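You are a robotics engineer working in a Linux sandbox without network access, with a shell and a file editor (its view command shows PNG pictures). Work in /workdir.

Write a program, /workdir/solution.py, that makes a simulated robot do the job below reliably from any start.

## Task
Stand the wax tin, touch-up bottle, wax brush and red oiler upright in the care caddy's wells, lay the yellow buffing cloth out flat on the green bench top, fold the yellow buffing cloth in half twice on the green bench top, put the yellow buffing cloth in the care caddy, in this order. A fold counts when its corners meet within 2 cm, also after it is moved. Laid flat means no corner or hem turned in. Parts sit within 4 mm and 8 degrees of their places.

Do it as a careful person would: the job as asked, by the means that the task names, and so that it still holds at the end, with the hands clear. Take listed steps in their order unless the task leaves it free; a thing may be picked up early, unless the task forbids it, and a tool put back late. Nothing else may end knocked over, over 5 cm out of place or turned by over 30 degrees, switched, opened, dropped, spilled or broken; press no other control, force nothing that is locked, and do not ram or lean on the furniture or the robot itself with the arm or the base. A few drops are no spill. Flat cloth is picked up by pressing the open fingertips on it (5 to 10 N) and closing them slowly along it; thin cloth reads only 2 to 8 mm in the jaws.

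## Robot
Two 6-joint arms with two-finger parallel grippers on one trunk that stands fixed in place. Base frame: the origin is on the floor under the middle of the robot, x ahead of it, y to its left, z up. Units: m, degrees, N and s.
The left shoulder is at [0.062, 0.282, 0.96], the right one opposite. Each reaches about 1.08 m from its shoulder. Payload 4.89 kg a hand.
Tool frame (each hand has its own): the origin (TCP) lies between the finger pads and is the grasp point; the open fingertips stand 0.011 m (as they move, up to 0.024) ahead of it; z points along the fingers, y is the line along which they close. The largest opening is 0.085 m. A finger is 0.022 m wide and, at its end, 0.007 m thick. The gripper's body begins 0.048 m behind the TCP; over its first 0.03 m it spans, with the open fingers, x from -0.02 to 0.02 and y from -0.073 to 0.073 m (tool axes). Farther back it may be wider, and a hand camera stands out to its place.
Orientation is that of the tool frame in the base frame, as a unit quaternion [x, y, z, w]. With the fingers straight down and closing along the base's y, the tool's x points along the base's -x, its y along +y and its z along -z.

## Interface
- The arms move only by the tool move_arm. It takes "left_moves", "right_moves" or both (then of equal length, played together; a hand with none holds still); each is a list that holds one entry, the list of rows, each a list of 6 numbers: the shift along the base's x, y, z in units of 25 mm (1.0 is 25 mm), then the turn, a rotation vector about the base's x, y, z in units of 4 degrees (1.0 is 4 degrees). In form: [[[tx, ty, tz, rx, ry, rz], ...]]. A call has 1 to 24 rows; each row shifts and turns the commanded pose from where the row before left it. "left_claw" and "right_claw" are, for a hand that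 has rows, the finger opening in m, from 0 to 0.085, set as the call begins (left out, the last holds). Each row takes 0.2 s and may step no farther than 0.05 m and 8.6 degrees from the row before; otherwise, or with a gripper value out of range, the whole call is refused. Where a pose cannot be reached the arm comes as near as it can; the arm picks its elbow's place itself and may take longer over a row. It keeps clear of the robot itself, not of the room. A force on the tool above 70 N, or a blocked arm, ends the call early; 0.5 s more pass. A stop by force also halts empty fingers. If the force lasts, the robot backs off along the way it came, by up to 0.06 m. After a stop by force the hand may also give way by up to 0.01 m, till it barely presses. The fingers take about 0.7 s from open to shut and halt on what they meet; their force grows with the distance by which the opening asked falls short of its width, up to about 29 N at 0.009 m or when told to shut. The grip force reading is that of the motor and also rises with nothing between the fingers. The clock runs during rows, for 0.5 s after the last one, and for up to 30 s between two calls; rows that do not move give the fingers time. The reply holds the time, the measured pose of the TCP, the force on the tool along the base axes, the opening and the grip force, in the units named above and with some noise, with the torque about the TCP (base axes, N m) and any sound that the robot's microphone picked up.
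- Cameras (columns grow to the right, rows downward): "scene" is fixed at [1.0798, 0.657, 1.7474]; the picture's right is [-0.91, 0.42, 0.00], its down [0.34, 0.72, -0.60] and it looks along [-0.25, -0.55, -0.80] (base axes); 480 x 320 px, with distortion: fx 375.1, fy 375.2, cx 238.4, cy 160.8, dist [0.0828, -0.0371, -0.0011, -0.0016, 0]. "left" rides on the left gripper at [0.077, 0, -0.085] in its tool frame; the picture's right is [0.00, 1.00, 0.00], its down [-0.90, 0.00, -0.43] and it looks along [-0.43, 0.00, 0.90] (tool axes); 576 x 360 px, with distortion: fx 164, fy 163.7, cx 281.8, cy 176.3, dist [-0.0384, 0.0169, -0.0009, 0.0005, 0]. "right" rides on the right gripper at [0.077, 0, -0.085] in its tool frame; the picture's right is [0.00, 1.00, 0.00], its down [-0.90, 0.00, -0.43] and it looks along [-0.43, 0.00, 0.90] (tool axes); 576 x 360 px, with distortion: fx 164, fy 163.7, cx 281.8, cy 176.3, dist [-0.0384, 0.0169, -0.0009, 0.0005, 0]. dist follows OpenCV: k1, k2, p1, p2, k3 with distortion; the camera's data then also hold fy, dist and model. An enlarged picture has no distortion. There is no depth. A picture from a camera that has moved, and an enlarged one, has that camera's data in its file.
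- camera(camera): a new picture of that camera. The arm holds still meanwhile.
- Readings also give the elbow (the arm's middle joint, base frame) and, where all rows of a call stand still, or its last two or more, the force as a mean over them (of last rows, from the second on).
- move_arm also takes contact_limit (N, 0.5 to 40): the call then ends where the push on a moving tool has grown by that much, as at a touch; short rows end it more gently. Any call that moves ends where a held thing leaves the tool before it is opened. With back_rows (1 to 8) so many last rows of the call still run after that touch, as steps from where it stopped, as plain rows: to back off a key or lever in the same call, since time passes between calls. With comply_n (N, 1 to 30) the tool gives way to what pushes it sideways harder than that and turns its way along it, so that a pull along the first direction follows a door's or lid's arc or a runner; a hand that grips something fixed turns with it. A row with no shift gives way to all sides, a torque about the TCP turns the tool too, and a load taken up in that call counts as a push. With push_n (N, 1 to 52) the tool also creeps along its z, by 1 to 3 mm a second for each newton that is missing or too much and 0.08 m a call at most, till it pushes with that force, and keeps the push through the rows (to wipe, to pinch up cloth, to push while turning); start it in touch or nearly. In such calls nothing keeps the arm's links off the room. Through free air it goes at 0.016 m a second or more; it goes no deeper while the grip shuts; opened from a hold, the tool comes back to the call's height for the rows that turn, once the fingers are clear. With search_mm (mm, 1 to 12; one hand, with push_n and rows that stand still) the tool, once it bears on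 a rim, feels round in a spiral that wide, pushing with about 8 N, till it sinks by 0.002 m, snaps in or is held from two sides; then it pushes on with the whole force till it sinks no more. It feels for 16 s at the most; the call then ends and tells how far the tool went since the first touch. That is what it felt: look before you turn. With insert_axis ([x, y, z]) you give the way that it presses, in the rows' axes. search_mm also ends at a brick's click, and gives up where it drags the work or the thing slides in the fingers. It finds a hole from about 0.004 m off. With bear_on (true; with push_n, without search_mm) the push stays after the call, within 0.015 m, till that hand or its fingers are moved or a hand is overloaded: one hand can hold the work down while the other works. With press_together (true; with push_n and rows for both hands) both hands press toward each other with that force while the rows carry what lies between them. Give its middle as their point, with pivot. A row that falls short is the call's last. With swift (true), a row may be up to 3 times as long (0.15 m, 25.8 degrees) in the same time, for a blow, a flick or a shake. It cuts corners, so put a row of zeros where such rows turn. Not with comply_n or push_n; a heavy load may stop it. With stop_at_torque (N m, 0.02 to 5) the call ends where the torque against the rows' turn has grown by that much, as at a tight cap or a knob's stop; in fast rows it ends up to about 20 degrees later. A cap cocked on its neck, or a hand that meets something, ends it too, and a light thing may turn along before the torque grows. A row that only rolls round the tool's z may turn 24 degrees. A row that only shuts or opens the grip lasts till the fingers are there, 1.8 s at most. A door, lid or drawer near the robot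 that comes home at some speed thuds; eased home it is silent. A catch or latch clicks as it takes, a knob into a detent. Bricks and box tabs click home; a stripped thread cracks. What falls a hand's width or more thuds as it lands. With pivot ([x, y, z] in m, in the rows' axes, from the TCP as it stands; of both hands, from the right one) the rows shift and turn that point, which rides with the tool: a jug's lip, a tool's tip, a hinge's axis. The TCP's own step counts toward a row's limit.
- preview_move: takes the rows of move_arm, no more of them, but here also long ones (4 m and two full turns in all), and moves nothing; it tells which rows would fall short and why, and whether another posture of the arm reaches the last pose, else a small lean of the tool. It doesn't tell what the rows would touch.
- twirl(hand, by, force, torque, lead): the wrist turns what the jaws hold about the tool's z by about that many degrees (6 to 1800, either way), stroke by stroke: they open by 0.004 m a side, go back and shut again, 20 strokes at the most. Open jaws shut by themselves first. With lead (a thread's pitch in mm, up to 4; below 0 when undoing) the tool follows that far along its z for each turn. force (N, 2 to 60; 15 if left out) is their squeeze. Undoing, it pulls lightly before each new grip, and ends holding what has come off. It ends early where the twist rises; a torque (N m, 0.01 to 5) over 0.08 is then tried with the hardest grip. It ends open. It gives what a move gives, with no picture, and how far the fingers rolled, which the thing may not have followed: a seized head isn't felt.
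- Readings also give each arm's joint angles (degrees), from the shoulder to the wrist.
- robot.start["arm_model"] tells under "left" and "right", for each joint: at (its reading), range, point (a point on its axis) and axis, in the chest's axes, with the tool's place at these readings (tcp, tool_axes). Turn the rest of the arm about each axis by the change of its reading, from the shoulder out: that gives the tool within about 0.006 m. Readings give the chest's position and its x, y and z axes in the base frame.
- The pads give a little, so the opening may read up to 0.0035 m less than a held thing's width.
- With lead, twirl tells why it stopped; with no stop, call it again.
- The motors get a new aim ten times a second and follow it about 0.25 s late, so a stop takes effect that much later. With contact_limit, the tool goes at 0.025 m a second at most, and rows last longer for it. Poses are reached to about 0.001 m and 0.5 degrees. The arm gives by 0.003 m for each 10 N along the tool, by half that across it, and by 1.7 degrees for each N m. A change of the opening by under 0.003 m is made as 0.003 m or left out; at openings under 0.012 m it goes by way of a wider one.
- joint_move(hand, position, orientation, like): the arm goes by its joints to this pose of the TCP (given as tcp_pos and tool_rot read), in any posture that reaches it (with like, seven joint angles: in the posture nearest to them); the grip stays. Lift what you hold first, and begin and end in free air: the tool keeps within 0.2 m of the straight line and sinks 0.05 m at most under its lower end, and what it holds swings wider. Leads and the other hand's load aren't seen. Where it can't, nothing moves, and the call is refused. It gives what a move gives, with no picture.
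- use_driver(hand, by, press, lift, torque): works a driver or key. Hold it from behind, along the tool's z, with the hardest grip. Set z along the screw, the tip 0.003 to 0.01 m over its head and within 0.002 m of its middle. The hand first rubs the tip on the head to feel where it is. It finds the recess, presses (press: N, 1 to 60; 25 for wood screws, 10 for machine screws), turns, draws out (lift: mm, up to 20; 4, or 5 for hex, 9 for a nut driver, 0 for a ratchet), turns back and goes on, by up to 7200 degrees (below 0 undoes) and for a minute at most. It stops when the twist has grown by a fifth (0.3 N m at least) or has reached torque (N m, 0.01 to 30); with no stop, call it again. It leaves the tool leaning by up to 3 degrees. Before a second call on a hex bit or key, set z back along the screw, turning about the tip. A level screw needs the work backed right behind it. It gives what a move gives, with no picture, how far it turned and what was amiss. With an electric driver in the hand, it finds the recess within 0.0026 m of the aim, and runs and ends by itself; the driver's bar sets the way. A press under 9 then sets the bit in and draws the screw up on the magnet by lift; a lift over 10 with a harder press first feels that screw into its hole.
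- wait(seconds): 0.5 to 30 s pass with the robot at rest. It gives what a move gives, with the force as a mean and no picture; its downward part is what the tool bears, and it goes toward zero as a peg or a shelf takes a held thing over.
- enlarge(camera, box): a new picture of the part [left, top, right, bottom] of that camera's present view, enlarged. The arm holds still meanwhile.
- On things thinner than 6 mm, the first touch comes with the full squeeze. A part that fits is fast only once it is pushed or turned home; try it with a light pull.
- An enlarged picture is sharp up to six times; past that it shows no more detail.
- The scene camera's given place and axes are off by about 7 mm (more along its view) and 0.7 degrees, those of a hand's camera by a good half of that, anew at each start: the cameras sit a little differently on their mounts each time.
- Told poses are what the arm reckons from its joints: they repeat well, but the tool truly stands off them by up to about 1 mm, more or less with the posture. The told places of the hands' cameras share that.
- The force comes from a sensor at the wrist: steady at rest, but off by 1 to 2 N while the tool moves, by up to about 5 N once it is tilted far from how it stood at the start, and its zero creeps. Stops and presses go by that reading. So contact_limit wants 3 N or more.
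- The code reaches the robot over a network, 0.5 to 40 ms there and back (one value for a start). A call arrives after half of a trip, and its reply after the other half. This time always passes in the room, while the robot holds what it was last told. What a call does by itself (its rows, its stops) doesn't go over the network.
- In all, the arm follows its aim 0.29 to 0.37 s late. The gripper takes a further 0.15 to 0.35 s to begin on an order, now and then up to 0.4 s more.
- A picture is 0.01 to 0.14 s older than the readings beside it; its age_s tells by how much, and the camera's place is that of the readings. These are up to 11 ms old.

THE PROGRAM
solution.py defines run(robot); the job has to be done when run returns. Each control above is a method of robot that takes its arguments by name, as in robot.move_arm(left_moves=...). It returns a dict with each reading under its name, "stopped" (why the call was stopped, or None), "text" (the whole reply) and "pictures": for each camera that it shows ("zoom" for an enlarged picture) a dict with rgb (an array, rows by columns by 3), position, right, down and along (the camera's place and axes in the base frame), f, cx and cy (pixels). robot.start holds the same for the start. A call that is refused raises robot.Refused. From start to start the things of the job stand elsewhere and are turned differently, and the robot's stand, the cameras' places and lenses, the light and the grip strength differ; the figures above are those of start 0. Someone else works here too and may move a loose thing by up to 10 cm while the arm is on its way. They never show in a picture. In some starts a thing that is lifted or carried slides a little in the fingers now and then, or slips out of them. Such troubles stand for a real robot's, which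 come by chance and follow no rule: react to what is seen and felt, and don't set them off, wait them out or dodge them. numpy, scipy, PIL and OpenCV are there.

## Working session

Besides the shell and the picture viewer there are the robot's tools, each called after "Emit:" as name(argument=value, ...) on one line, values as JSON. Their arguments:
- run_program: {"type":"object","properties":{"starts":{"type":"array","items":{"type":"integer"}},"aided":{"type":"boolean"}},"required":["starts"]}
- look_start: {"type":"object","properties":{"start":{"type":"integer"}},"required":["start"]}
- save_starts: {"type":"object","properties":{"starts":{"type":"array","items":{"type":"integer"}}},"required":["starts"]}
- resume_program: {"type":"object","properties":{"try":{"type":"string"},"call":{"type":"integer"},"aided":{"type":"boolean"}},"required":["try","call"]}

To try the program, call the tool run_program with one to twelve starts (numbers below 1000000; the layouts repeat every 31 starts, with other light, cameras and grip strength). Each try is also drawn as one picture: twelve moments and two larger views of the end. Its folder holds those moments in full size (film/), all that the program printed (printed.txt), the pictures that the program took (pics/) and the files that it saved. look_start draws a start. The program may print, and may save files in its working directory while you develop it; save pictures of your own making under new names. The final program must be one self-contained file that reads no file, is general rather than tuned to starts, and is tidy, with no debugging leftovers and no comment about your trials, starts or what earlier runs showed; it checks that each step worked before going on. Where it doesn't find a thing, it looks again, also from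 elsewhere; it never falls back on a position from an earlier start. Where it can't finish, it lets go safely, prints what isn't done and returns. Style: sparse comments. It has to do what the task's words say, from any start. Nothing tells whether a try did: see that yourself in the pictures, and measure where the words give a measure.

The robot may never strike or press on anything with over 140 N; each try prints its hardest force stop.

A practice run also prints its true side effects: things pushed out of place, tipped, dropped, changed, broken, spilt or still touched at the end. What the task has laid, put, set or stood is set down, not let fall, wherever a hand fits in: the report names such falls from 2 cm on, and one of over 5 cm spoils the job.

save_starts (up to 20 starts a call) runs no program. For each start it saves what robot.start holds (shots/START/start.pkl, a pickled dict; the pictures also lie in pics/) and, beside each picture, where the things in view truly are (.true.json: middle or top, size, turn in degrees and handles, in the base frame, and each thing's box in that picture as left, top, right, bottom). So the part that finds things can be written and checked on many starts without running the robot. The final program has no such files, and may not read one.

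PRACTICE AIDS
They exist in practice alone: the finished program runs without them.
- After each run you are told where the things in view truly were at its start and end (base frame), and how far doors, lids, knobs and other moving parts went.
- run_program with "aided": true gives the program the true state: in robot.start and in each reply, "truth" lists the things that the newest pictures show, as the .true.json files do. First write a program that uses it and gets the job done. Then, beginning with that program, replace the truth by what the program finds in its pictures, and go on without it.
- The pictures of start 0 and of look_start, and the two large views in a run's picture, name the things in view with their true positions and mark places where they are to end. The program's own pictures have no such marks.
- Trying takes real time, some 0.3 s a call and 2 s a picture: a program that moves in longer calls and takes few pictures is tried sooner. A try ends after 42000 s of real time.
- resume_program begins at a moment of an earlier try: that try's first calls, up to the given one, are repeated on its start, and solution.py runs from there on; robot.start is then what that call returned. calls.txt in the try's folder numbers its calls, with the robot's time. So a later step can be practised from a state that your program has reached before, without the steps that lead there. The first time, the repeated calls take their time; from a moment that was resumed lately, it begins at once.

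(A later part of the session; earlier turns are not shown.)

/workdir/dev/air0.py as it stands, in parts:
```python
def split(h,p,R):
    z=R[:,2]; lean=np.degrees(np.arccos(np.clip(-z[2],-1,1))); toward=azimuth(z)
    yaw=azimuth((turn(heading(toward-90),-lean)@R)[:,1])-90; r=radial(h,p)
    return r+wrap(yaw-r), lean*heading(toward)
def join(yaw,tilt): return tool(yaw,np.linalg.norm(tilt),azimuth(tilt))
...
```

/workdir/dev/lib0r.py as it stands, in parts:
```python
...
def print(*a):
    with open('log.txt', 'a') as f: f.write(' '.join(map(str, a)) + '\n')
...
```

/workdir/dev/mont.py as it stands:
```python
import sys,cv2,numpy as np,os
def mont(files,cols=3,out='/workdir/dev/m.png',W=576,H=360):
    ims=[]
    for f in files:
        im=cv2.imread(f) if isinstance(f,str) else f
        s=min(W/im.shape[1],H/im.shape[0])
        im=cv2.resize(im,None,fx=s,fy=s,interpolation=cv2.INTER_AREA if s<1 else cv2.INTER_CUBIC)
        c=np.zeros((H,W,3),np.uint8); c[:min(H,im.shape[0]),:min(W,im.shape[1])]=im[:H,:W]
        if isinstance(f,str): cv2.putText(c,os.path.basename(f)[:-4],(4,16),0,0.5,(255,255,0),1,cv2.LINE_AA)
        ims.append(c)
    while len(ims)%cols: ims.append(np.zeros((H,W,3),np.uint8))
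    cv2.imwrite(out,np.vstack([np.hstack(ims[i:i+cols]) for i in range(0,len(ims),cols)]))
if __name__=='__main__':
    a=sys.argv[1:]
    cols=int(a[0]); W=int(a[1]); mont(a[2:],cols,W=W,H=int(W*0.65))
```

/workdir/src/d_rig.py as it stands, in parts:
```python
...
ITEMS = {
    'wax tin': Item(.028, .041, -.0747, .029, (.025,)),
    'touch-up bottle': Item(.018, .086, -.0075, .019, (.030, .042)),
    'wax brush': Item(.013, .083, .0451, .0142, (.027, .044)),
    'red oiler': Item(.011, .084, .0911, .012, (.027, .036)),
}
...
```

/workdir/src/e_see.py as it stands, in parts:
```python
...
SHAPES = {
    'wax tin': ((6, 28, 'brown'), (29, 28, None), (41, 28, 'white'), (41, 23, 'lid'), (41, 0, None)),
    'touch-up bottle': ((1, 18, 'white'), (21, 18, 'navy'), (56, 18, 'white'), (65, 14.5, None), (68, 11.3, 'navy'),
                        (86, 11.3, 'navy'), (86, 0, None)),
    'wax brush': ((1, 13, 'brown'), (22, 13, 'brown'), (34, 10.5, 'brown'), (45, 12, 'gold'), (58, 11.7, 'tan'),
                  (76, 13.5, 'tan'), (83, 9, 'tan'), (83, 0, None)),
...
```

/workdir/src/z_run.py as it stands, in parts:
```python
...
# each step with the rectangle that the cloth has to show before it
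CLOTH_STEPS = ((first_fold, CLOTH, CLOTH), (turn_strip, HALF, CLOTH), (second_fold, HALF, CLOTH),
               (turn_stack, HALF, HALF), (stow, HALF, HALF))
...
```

```bash
cd /workdir/runs/031_start110 && cut -c1-130 log.txt; python3 ../../dev/mont.py 6 230 v*_snap.jpg
```

```text
mount left [-0.7 -0.3  0.2  0.   0.   1.3] 0.22
ITEMS DONE [0.795     0.1226008 0.74     ] [-0.2  -0.21  4.46] [-0.21 -0.2   4.78]
row 0 [0.716 0.229 0.808] w 0.0217 F 27 [  1.   0. -11.] [0.755, 0.839] 0 [0.89, -0.252, 0.753]
row 5 [0.758 0.13  0.808] w 0.0217 F 27 [  1.   0. -11.] [0.755, 0.839] 0 [0.89, -0.252, 0.753]
row 10 [0.802 0.03  0.808] w 0.0217 F 27 [  0.   0. -11.] [0.755, 0.839] 0 [0.89, -0.252, 0.753]
row 15 [ 0.844 -0.07   0.818] w 0.0192 F 26 [  6.   8. -29.] [0.746, 0.833] 9 [0.89, -0.252, 0.753]
row 20 [ 0.878 -0.149  0.833] w 0.0136 F 27 [  8.  12. -34.] [0.755, 0.844] 17 [0.89, -0.252, 0.753]
row 0 [ 0.92  -0.249  0.833] w 0.0140 F 26 [ 11.  18. -31.] [0.762, 0.843] 43 [0.89, -0.252, 0.753]
row 5 [ 0.957 -0.329  0.833] w 0.0140 F 26 [ 10.  18. -30.] [0.762, 0.843] 44 [0.89, -0.252, 0.753]
row 10 [ 0.97  -0.334  0.833] w 0.0140 F 27 [ 10.  19. -30.] [0.762, 0.843] 44 [0.901, -0.259, 0.753]
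row 15 [ 0.984 -0.339  0.834] w 0.0140 F 26 [ 11.  18. -30.] [0.763, 0.844] 44 [0.914, -0.266, 0.753]
row 20 [ 0.997 -0.343  0.833] w 0.0140 F 27 [ 10.  19. -30.] [0.763, 0.843] 44 [0.924, -0.27, 0.753]
row 0 [ 1.    -0.344  0.834] w 0.0140 F 27 [ 10.  18. -31.] [0.763, 0.844] 44 [0.926, -0.27, 0.753]
CRASH Traceback (most recent call last):
  File "solution.py", line 1681, in run
    try: _run(robot)
         ~~~~^^^^^^^
  File "solution.py", line 1677, in run
    bring(rig,name,plan,well(W,name))
    ~~~~~^^^^^^^^^^^^^^^^^^^^^^^^^^^^
  File "solution.py", line 880, in bring
    raise Trouble(f'the {name} slipped out')
<run_path>.Trouble: the red oiler slipped out

real 121
```

View /workdir/dev/m.png

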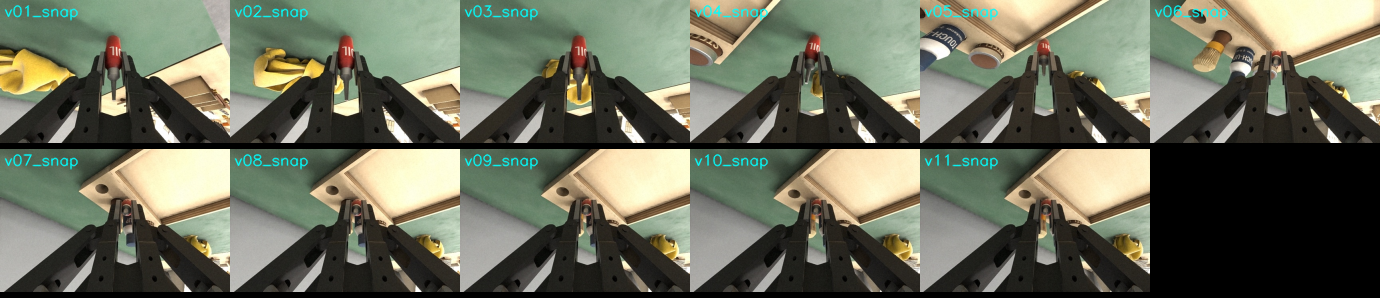

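```bash
cd /workdir
for d in runs/030_*; do echo "${d##*t} $(sed '/ITEMS DONE/q' $d/log.txt | grep -E 'down|searched|TROUBLE' | head -9 | sed -E 's/^ *down (wax |touch-up |red )//; s/yaw /y/; s/ +/ /g; s/\[ /[/' | cut -c1-42 | tr '\n' '|')"; done | cut -c1-250
cat > dev/cl.sh <<'E'
#!/bin/bash
# cl.sh RUN [starts]: compact cloth log
cd /workdir; r=$1; shift
for d in $(if [ $# -gt 0 ]; then for s in $@; do echo runs/${r}_start$s; done; else ls -d runs/${r}_*; fi); do echo -n "== ${d##*t}"; sed -n '/ITEMS DONE/,$p' $d/log.txt | python3 -c "
import sys,re,itertools,math
last=gap='';C=None
def spread(step):
    d=lambda i,j:math.dist(C[i],C[j])
    if step in('turn_strip','second_fold'): return '%d,%d'%tuple(sorted(min(([d(0,1),d(2,3)],[d(0,3),d(1,2)]),key=sum)))
    return '%d'%max(d(i,j) for i,j in itertools.combinations(range(4),2)) if step!='first_fold' else ''
for l in sys.stdin:
    l=l.strip(); w=l.split()
    if not w: continue
    if w[0]=='cloth': last=re.search(r'\]\] ([\d.]+)',l).group(1); C=eval(l[6:l.index(']]')+2])
    elif w[0]=='ROUND': print('\n R%s@%s o%s'%(w[1],w[3],last),end=' ')
    elif w[0]=='FLAT': print('\n FLAT o'+last,end=' ')
    elif w[0]=='STEP': print('>'+w[1][:7]+'@'+w[2],C and spread(w[1]),end=' ')
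    elif w[0]=='STOWED': print('STOWED',C and spread(''),end=' ')
    elif w[0]=='shape': print(re.sub(r'[.\s]+(?=[\s\]])','',l[6:]).replace('. ',' ').replace('blunt ','b').replace('skew ','s').replace('area 0','a').replace('area ','a'),end=' ') if float(w[-1])>.85 or ${SHAPES:-0} else 0
    elif w[0]=='hangs': print('H'+w[1][2:],end=' ')
    elif w[0]=='taut': print('T'+w[1][2:],end=' ')
    elif w[0]=='lay': print(w[1],end=' ')
    elif w[0]=='brush': print('B',end=' ')
    elif w[0]=='pinch': print('/'.join(w[i][0]+'%.0f'%(1000*float(w[i+1])) for i in range(1,len(w),4)),end=' ')
    elif w[0]=='flaws': m=re.search(r'pairs \[(\(.*?\))',l); print(m.group(1).replace(' ','') if m else '',end=' ')
    elif w[0]=='TROUBLE' or 'Trouble:' in l or 'Error' in l: print('!'+re.sub('stopped in |the ','',l[8:])[:52],end=' ')
    elif w[0]=='level': print('g%.1f'%(1000*float(w[2])),end=' ')
    elif w[0] in('real','in'): print(l,end=' ')
print()"; done
E
bash dev/cl.sh 030 94 101 103 107 108 116 120
```

```text
101 TROUBLE the wax tin is not where it was|tin [0.6 0.3 0. ] y3|bottle [-0.6 -0. 0.4] y-10|brush [0.3 0.3 -0.3] y-21|oiler [0.1 0.1 -0.4] y-13|
103 tin [0.7 0.2 0.2] y3|bottle [0.7 0.8 -0.2] y-10|brush [0.3 0.3 0.1] y-22|oiler [0.6 0.4 0.3] y-23|
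107 tin [0.4 -0.2 -3.7] y-4|bottle [0.5 0.6 1.5] y32|brush [0.4 0.5 -0.3] y39|TROUBLE stopped in row 24 (right hand): th|TROUBLE stopped in row 5 (right hand): the|oiler [0.1 0.4 -0.2] y56|
108 tin [-0.4 0.6 0.1] y-1|bottle [0.1 0.2 0.5] y-13|brush [-0.2 0.3 0.2] y-25|oiler [0.2 -0. 0.4] y-27|
110 tin [0.1 -0.4 -0.3] y17|bottle [0.4 -0.1 -0.4] y53|brush [0.4 -0.3 -0.5] y50|TROUBLE the red oiler slipped out|TROUBLE the red oiler is not where it was|TROUBLE the red oiler is not where it was|TROUBLE the red oiler is not to be seen|TROUBLE the
115 tin [-0.1 0.3 0.4] y0|bottle [0.2 0.1 0.4] y1|brush [0.6 0.4 0. ] y22|TROUBLE the red oiler slipped out|oiler [-0. -0.1 20.6] y-1| searched [2.5 -4.6 18.1]|TROUBLE the red oiler does not go into its|TROUBLE the red oiler is not where it was|TROUB
116 tin [0.3 -0.2 0. ] y-9|bottle [0.3 0.1 -0.2] y26|brush [-0.1 0.3 -0.9] y29|oiler [0.1 0.2 -0.3] y31|
117 tin [0.4 0.1 -0.3] y10|bottle [-0.3 -0.6 19.6] y-1| searched [2.8 -5.2 13.1]|brush [0.9 0.4 18.2] y8| searched [-4.8 2.2 0. ]|oiler [0.2 -0.1 19.9] y-3| searched [2.8 -0. -0.4]|
120 tin [0.3 -0.1 0.4] y-2|bottle [0.6 -0.2 19.6] y54| searched [-0.2 1.7 -0.1]|brush [0.7 0.5 19.2] y60| searched [-5. 1.4 0. ]|oiler [0.6 -0.2 -0.8] y57|
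122 tin [0.1 -0.3 0.4] y16|bottle [0.3 0.1 0.6] y52|brush [-0.3 -0.3 20.8] y59| searched [-0.2 3.6 1.3]|oiler [0.1 0.1 0.7] y46|
123 tin [-0. 0. 0.] y6|bottle [-0.5 -0. 19.5] y-6| searched [0.8 4.1 8.6]|TROUBLE the touch-up bottle is not where i|TROUBLE the touch-up bottle is not where i|TROUBLE the touch-up bottle is not where i|TROUBLE the touch-up bottle is not where i|TROU
94 tin [0.7 0.5 0.7] y11|bottle [-0.1 -0.1 -0.4] y-22|brush [0.3 0. -0.6] y-24|oiler [-0.1 0.1 -0.8] y-26|
== 94
 R0@96 o0.16  l3 H300 r3 H391 l2 T398 l2 T232 away 
 R1@167 o0.66 (5.7,0.75) l2 r4 T287 toward !cloth is not in view !cloth is not in view !cloth is not in view !cloth is not in view !cloth is not in view !cloth is not in view !cloth is not in view !cloth is not in view !cloth is not in view !cloth is not in view !cloth is not in view !cloth does not lie flat !cloth is not in view !cloth is not in view !cloth is not in view real 1119 
== 101
 R0@97 o0.2  l4 H287 r2 H385 l3 T322 l2 T236 away 
 R1@167 o0.83 (1.2,0.67) l6 r2 T274 toward [336 335 338 336] b16 s1 a.999 B 
 R2@213 o1.0 [337 335 338 336] b17 s0 a1.000 (0.9,0.62) l3 r2 T275 away [338 319 336 314] b21 s5 a.941 B B 
 R3@253 o0.96 [339 319 336 318] b7 s2 a.951 (1.5,0.66) l6 r2 T268 toward 
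 R4@290 o1.0 [335 336 338 338] b4 s2 a1.006 
 FLAT o1.0 >first_f@292  [334 336 338 338] b4 s2 a1.005 l3/r3 >turn_st@309 7,15 >second_@322 3,16 g2.3 g2.3 >turn_st@360 13 >stow@368 14 g4.2 in tray -12 misfit 1.1 STOWED 16 real 1925 
== 103
 R0@97 o0.17  l6 H201 r6 H351 l4 H350 r4 H344 l5 T385 l3 T211 away 
 R1@206 o0.48  l5 H399 r4 T420 l3 T210 away 
 R2@258 o0.77 (4.6,0.66) l3 r3 T265 toward 
 R3@295 o1.0 [334 335 336 336] b3 s5 a.997 
 FLAT o1.0 >first_f@297  [334 335 336 336] b3 s5 a.996 l3/r3 >turn_st@314 3,9 >second_@327 3,10 g2.4 g2.4 >turn_st@365 12 >stow@373 13 g4.4 in tray -13 misfit 1.0 STOWED 14 real 2327 
== 107
 R0@119 o0.15  l8 H192 r7 H380 l7 T336 !end of cloth is not to be seen 
 R1@178 o0.27  l4 H413 r4 T397 !arms would meet at [0.68 0.03 0.85] 
 R2@219 o0.27  l4 H301 r4 H384 l3 T380 l8 T224 away 
 R3@290 o0.64 (7.2,0.79) l4 r3 T310 toward !cloth is not in view !cloth is not in view !cloth is not in view !cloth is not in view !cloth is not in view !cloth is not in view !cloth is not in view !cloth is not in view !cloth is not in view !cloth does not lie flat !cloth is not in view !cloth is not in view !cloth is not in view real 2013 
== 108
 R0@81 o0.16  l5 H246 r5 H375 l3 T367 l4 T264 away 
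 R1@152 o0.35  l4 H221 r4 H341 l2 H410 r3 T406 l4 T202 away 
 R2@243 o0.71 (3.3,0.65) l3 r4 T270 toward [336 330 334 336] b15 s8 a.987 B 
 R3@289 o1.0 [335 330 334 335] b14 s8 a.983 (0.2,0.61) l2 r2 T279 away 
 R4@315 o0.97 [334 315 335 319] b6 s5 a.942 (1.2,0.62) l3 r2 T267 toward 
 R5@352 o1.0 [334 337 337 337] b3 s4 a1.004 
 FLAT o1.0 >first_f@354  [334 337 337 337] b3 s4 a1.004 l3/r3 >turn_st@371 21,41 !cloth does not lie as it should 
 R0@378 o0.49  l3 H401 r2 T418 l4 T243 away 
 R1@430 o0.83 (3.8,0.66) l6 r2 T253 toward 
 R2@467 o0.97 [331 336 308 339] b8 s1 a.957 (1.4,0.61) l3 r4 T250 away 
 R3@493 o0.86 [345 306 306 296] b12 s16 a.860 (1.4,0.64) l5 r2 T280 toward [337 335 337 336] b11 s6 a1.000 B 
 R4@539 o1.0 [337 336 336 334] b10 s8 a.999 (1.0,0.62) l4 r2 T277 away [336 317 335 318] b8 s7 a.944 B 
 R5@574 o0.97 [336 318 335 318] b3 s8 a.945 (0.7,0.61) l2 r6 T269 toward 
 R6@611 o1.0 [340 337 336 337] b3 s1 a1.009 
 FLAT o1.0 >first_f@613  [340 337 335 337] b3 s1 a1.008 l3/r2 >turn_st@630 3,13 >second_@643 2,14 g2.4 g4.4 >turn_st@681 8 >stow@689 9 g4.4 in tray -13 misfit 0.6 STOWED 6 real 3902 
== 116
 R0@79 o0.18  l9 H261 r2 H349 l4 H359 r3 H347 l3 T391 !end of cloth is not to be seen 
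 R1@177 o0.47  l4 H413 r6 T371 l4 T209 away 
 R2@229 o0.63 (8.8,0.79) l7 r3 T326 l3 T231 away 
 R3@272 o0.88 [326 276 338 315] b8 s32 a.871 (1.3,0.63) l2 r2 T265 toward 
 R4@309 o1.0 [337 338 335 336] b3 s6 a1.003 
 FLAT o1.0 >first_f@311  [337 338 334 336] b3 s6 a1.001 l6/r5 >turn_st@328 2,22 >second_@341 2,20 g2.9 g2.4 >turn_st@379 10 >stow@387 10 g4.4 in tray -11 misfit 1.1 STOWED 12 real 2366 
== 120
 R0@83 o0.18  l4 H359 r3 H402 l3 T387 l3 T199 away 
 R1@154 o0.8 (1.3,0.62) l3 r6 T226 toward 
 R2@191 o0.86 [293 335 283 335] b3 s2 a.856 (1.3,0.62) l3 r6 T224 away 
 R3@217 o0.8 (1.0,0.64) l4 r8 T246 toward 
 R4@254 o0.89 [337 277 338 307] b7 s23 a.872 (1.4,0.61) l3 r3 T240 away 
 R5@280 o0.87 (0.9,0.61) l3 r5 T242 toward 
 R6@317 o0.91 [338 303 336 298] b4 s2 a.897 (0.8,0.62) l3 r7 T242 away 
 R7@343 o0.85 (0.9,0.62) l7 r4 T244 toward 
 R8@380 o0.92 [301 338 301 337] b4 s2 a.900 (1.3,0.62) l7 r4 T244 away 
 R9@406 o0.87 (1.0,0.61) l3 r8 !row 2 (right hand): held thing left tool; commanded  
 R10@429 o0.59  l6 H301 r3 H335 l3 H378 r4 T385 l4 T231 away 
 R11@519 o0.71 (2.5,0.69) l3 r3 T264 toward !cloth does not lie flat [336 332 318 337] b9 s36 a.965 B 
 R0@570 o0.98 [337 332 317 337] b9 s36 a.965 (1.3,0.63) l3 r8 T272 toward 
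 R1@607 o1.0 [336 337 334 335] b5 s6 a.996 
 FLAT o1.0 >first_f@609  [335 336 334 334] b5 s6 a.992 l3/r3 >turn_st@626 4,8 >second_@639 4,7 g2.6 g3.2 >turn_st@677 11 >stow@685 9 g4.5 in tray -16 misfit 1.0 STOWED 10 real 3907 
```

```bash
cd /workdir && bash dev/cl.sh 030 117 | cut -c1-330; bash dev/cl.sh 030 122 | cut -c1-190 | head -34; for s in 94 107; do echo == $s; grep -B12 -m1 "not in view" runs/030_start$s/log.txt | grep -E "corner|cloth \[|taut" | cut -c1-130; done
```

```text
== 117
 R0@85 o0.15  l12 H262 r11 H296 l7 !row 3 (left hand): held thing left tool; commanded p 
 R1@136 o0.36  l14 H332 r4 H382 l2 T391 l2 T220 away 
 R2@207 o0.84 (9.5,0.66) l4 r2 T246 toward 
 R3@247 o0.94 [333 308 333 319] b12 s18 a.924 (4.5,0.92) l2 r2 T263 away 
 R4@273 o0.91 [313 311 319 326] b3 s13 a.897 (0.7,0.61) l2 r2 T262 toward [338 313 323 339] b12 s24 a.943 B B 
 R5@324 o0.98 [341 339 313 324] b12 s25 a.949 (3.1,0.93) l2 r3 T266 away 
 R6@350 o0.95 [317 335 317 331] b3 s3 a.936 (-0.2,0.61) l2 r2 T281 toward 
 R7@387 o1.0 [336 331 331 333] b5 s8 a.981 
 FLAT o1.0 >first_f@389  [336 331 332 334] b4 s8 a.983 l3/r4 >turn_st@406 3,7 >second_@419 4,7 g2.9 g3.2 !touch-up bottle is not to be seen !touch-up bottle is not where it was !touch-up bottle is not where it was !touch-up bottle is not where it was !touch-up bottle is not where it was !touch-up bottle is not where it was !touc
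 R0@550 o0.28  !left hand cannot get at corner at [0.62 0.19 0.74] 
 R1@555 o0.28  !left hand cannot get at corner at [0.78 0.19 0.74] 
 R2@560 o0.28  !left hand cannot get at corner at [0.78 0.02 0.74] 
 R3@565 o0.28  !left hand cannot get at corner at [0.62 0.02 0.74] 
 R4@570 o0.28  !left hand cannot get at corner at [0.78 0.19 0.74] 
 R5@575 o0.28  !left hand cannot get at corner at [0.78 0.19 0.74] 
 R6@580 o0.28  !left hand cannot get at corner at [0.78 0.02 0.74] 
 R7@585 o0.28  !left hand cannot get at corner at [0.78 0.02 0.74] 
 R8@590 o0.28  !left hand cannot get at corner at [0.62 0.2  0.74] 
 R9@595 o0.28  !left hand cannot get at corner at [0.62 0.19 0.74] 
 R10@600 o0.28  !left hand cannot get at corner at [0.78 0.02 0.74] 
 R11@605 o0.28  !left hand cannot get at corner at [0.62 0.02 0.74] !cloth does not lie flat 
 R0@614 o0.28  !left hand cannot get at corner at [0.62 0.2  0.74] 
 R1@619 o0.28  !left hand cannot get at corner at [0.62 0.2  0.74] 
 R2@624 o0.28  !left hand cannot get at corner at [0.78 0.02 0.74] 
 R3@629 o0.28  !left hand cannot get at corner at [0.62 0.02 0.74] 
 R4@634 o0.28  !left hand cannot get at corner at [0.62 0.2  0.74] 
 R5@639 o0.28  !left hand cannot get at corner at [0.78 0.19 0.74] 
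 R6@644 o0.28  !left hand cannot get at corner at [0.78 0.02 0.74] 
 R7@649 o0.28  !left hand cannot get at corner at [0.62 0.02 0.74] 
 R8@654 o0.28  !left hand cannot get at corner at [0.78 0.19 0.74] 
 R9@659 o0.28  !left hand cannot get at corner at [0.78 0.19 0.74] 
 R10@664 o0.28  !left hand cannot get at corner at [0.62 0.02 0.74] 
 R11@669 o0.28  !left hand cannot get at corner at [0.78 0.02 0.74] !cloth does not lie flat 
 R0@678 o0.28  !left hand cannot get at corner at [0.78 0.19 0.74] 
 R1@683 o0.28  !left hand cannot get at corner at [0.78 0.19 0.74] 
 R2@688 o0.28  !left hand cannot get at corner at [0.78 0.02 0.74] 
 R3@693 o0.28  !left hand cannot get at corner at [0.62 0.02 0.74] 
 R4@698 o0.28  !left hand cannot get at corner at [0.78 0.19 0.74] 
 R5@703 o0.28  !left hand cannot get at corner at [0.78 0.19 0.74] 
 R6@708 o0.28  !left hand cannot get at corner at [0.78 0.02 0.74] 
 R7@713 o0.28  !left hand cannot get at corner at [0.62 0.02 0.74] 
 R8@718 o0.28  !left hand cannot get at corner at [0.62 0.2  0.74] 
 R9@723 o0.28  !left hand cannot get at corner at [0.78 0.19 0.74] 
 R10@728 o0.28  !left hand cannot get at corner at [0.78 0.02 0.74] 
 R11@733 o0.28  !left hand cannot get at corner at [0.62 0.02 0.74] !cloth does not lie flat real 2652 
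== 122
 R0@81 o0.18  l4 H288 r2 H425 l4 T389 l3 T256 away 
 R1@151 o0.66 (6.2,0.82) l2 r3 T422 l7 T222 away 
 R2@195 o0.84 (4.2,0.71) l2 r2 T263 toward 
 R3@235 o0.94 [337 287 336 326] b6 s23 a.908 (1.6,0.64) l2 r2 T281 away 
 R4@261 o0.79 (-0.6,0.72) l3 r2 T277 toward 
 R5@301 o0.89 (1.6,0.64) l2 r0 r2 T277 away 
 R6@335 o0.76 (-0.0,0.72) l2 r3 T274 toward 
 R7@375 o0.85 (2.6,0.91) l2 r3 T278 away 
 R8@401 o0.95 [333 320 337 320] b4 s4 a.953 (-0.2,0.66) l2 r2 T273 toward 
 R9@441 o0.94 [346 263 337 347] b11 s52 a.909 (2.3,0.93) l2 r2 T266 away [345 328 316 335] b10 s19 a.962 B 
 R10@474 o0.98 [344 328 316 335] b10 s19 a.963 (0.0,0.66) l3 r2 T271 toward !right hand did not arrive 
 R11@516 o0.85 (3.2,0.91) l2 r2 T298 away !cloth does not lie flat 
 R0@547 o0.71 (-0.3,0.74) l3 r2 T277 toward 
 R1@587 o0.85 (1.9,0.64) l2 r2 T272 away 
 R2@613 o0.62 (0.3,0.76) l2 r2 T276 toward 
 R3@653 o0.95 [343 270 339 353] b15 s49 a.926 (2.2,0.65) l2 r2 T289 away 
 R4@679 o0.76 (-0.1,0.72) l7 r2 T275 toward 
 R5@719 o0.88 (1.2,0.64) l3 r2 T291 away 
 R6@745 o0.76 (0.7,0.73) l2 r4 T272 toward 
 R7@785 o0.87 (2.1,0.64) l2 r2 T291 away 
 R8@811 o0.67 (0.2,0.76) l3 r2 T276 toward 
 R9@851 o0.88 (2.4,0.64) l2 r2 T281 away 
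 R10@877 o0.73 (4.3,0.73) l6 r2 T269 toward 
 R11@917 o0.85 (2.6,0.64) l2 r2 T293 away !cloth does not lie flat 
 R0@948 o0.7 (0.3,0.76) l3 r2 T276 toward 
 R1@988 o0.83 (1.9,0.64) l2 r2 T273 away 
 R2@1014 o0.68 (0.5,0.75) l2 r2 T271 toward 
 R3@1054 o0.96 [343 285 337 343] b7 s35 a.937 (1.4,0.64) l2 r2 T280 away 
 R4@1080 o0.79 (-0.1,0.71) l3 r2 T277 toward 
 R5@1120 o0.86 (1.7,0.64) l2 r2 T280 away 
 R6@1146 o0.71 (0.4,0.74) l2 r5 T276 toward 
 R7@1186 o0.9 [341 261 339 322] b5 s35 a.872 (2.4,0.64) l0 l2 r2 T293 away 
 R8@1220 o0.75 (-0.3,0.74) l3 r2 T276 toward 
== 94
   cloth [[833, 309, 6], [932, 68, 19], [633, 121, 1], [676, 351, 1]] 0.66 top 38 t=277/756
   corner left [0.867 0.365] az -125 angle 134 flaw 3.7 true 0 off [-34. -56.   4.]
   corner right [0.635 0.136] az 25 angle 95 flaw 0.3 true 2 off [-1.  2. -1.]
   taut 0.287 0.0023 0.0027 yaws -32 118 F -2.1 2.0
   cloth [[720, 343, 236], [788, 218, 111], [783, 33, 352], [759, 293, 200]] 0.15 top 367 t=312/947
   cloth [[609, 336, 3], [806, 230, 1], [564, 32, 6], [669, 314, 1]] 0.52 top 28 t=320/994
== 107
   cloth [[636, 55, 1], [702, 271, 1], [944, 242, 5], [943, -15, 1]] 0.64 top 41 t=500/1764
   corner left [0.943 0.242] az -144 angle 86 flaw 2.0 true 2 off [ 1. -0.  3.]
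   corner right [0.637 0.068] az 24 angle 91 flaw 0.6 true 0 off [ 0.  1. -1.]
   taut 0.310 0.0036 0.0029 yaws -37 133 F -2.5 1.9
   cloth [[786, -68, 352], [731, 159, 161], [765, 294, 355], [800, 179, 165]] 0.22 top 387 t=532/1893
   cloth [[575, -66, 6], [712, 159, 1], [552, 289, 18], [768, 165, 1]] 0.47 top 42 t=540/1924
```

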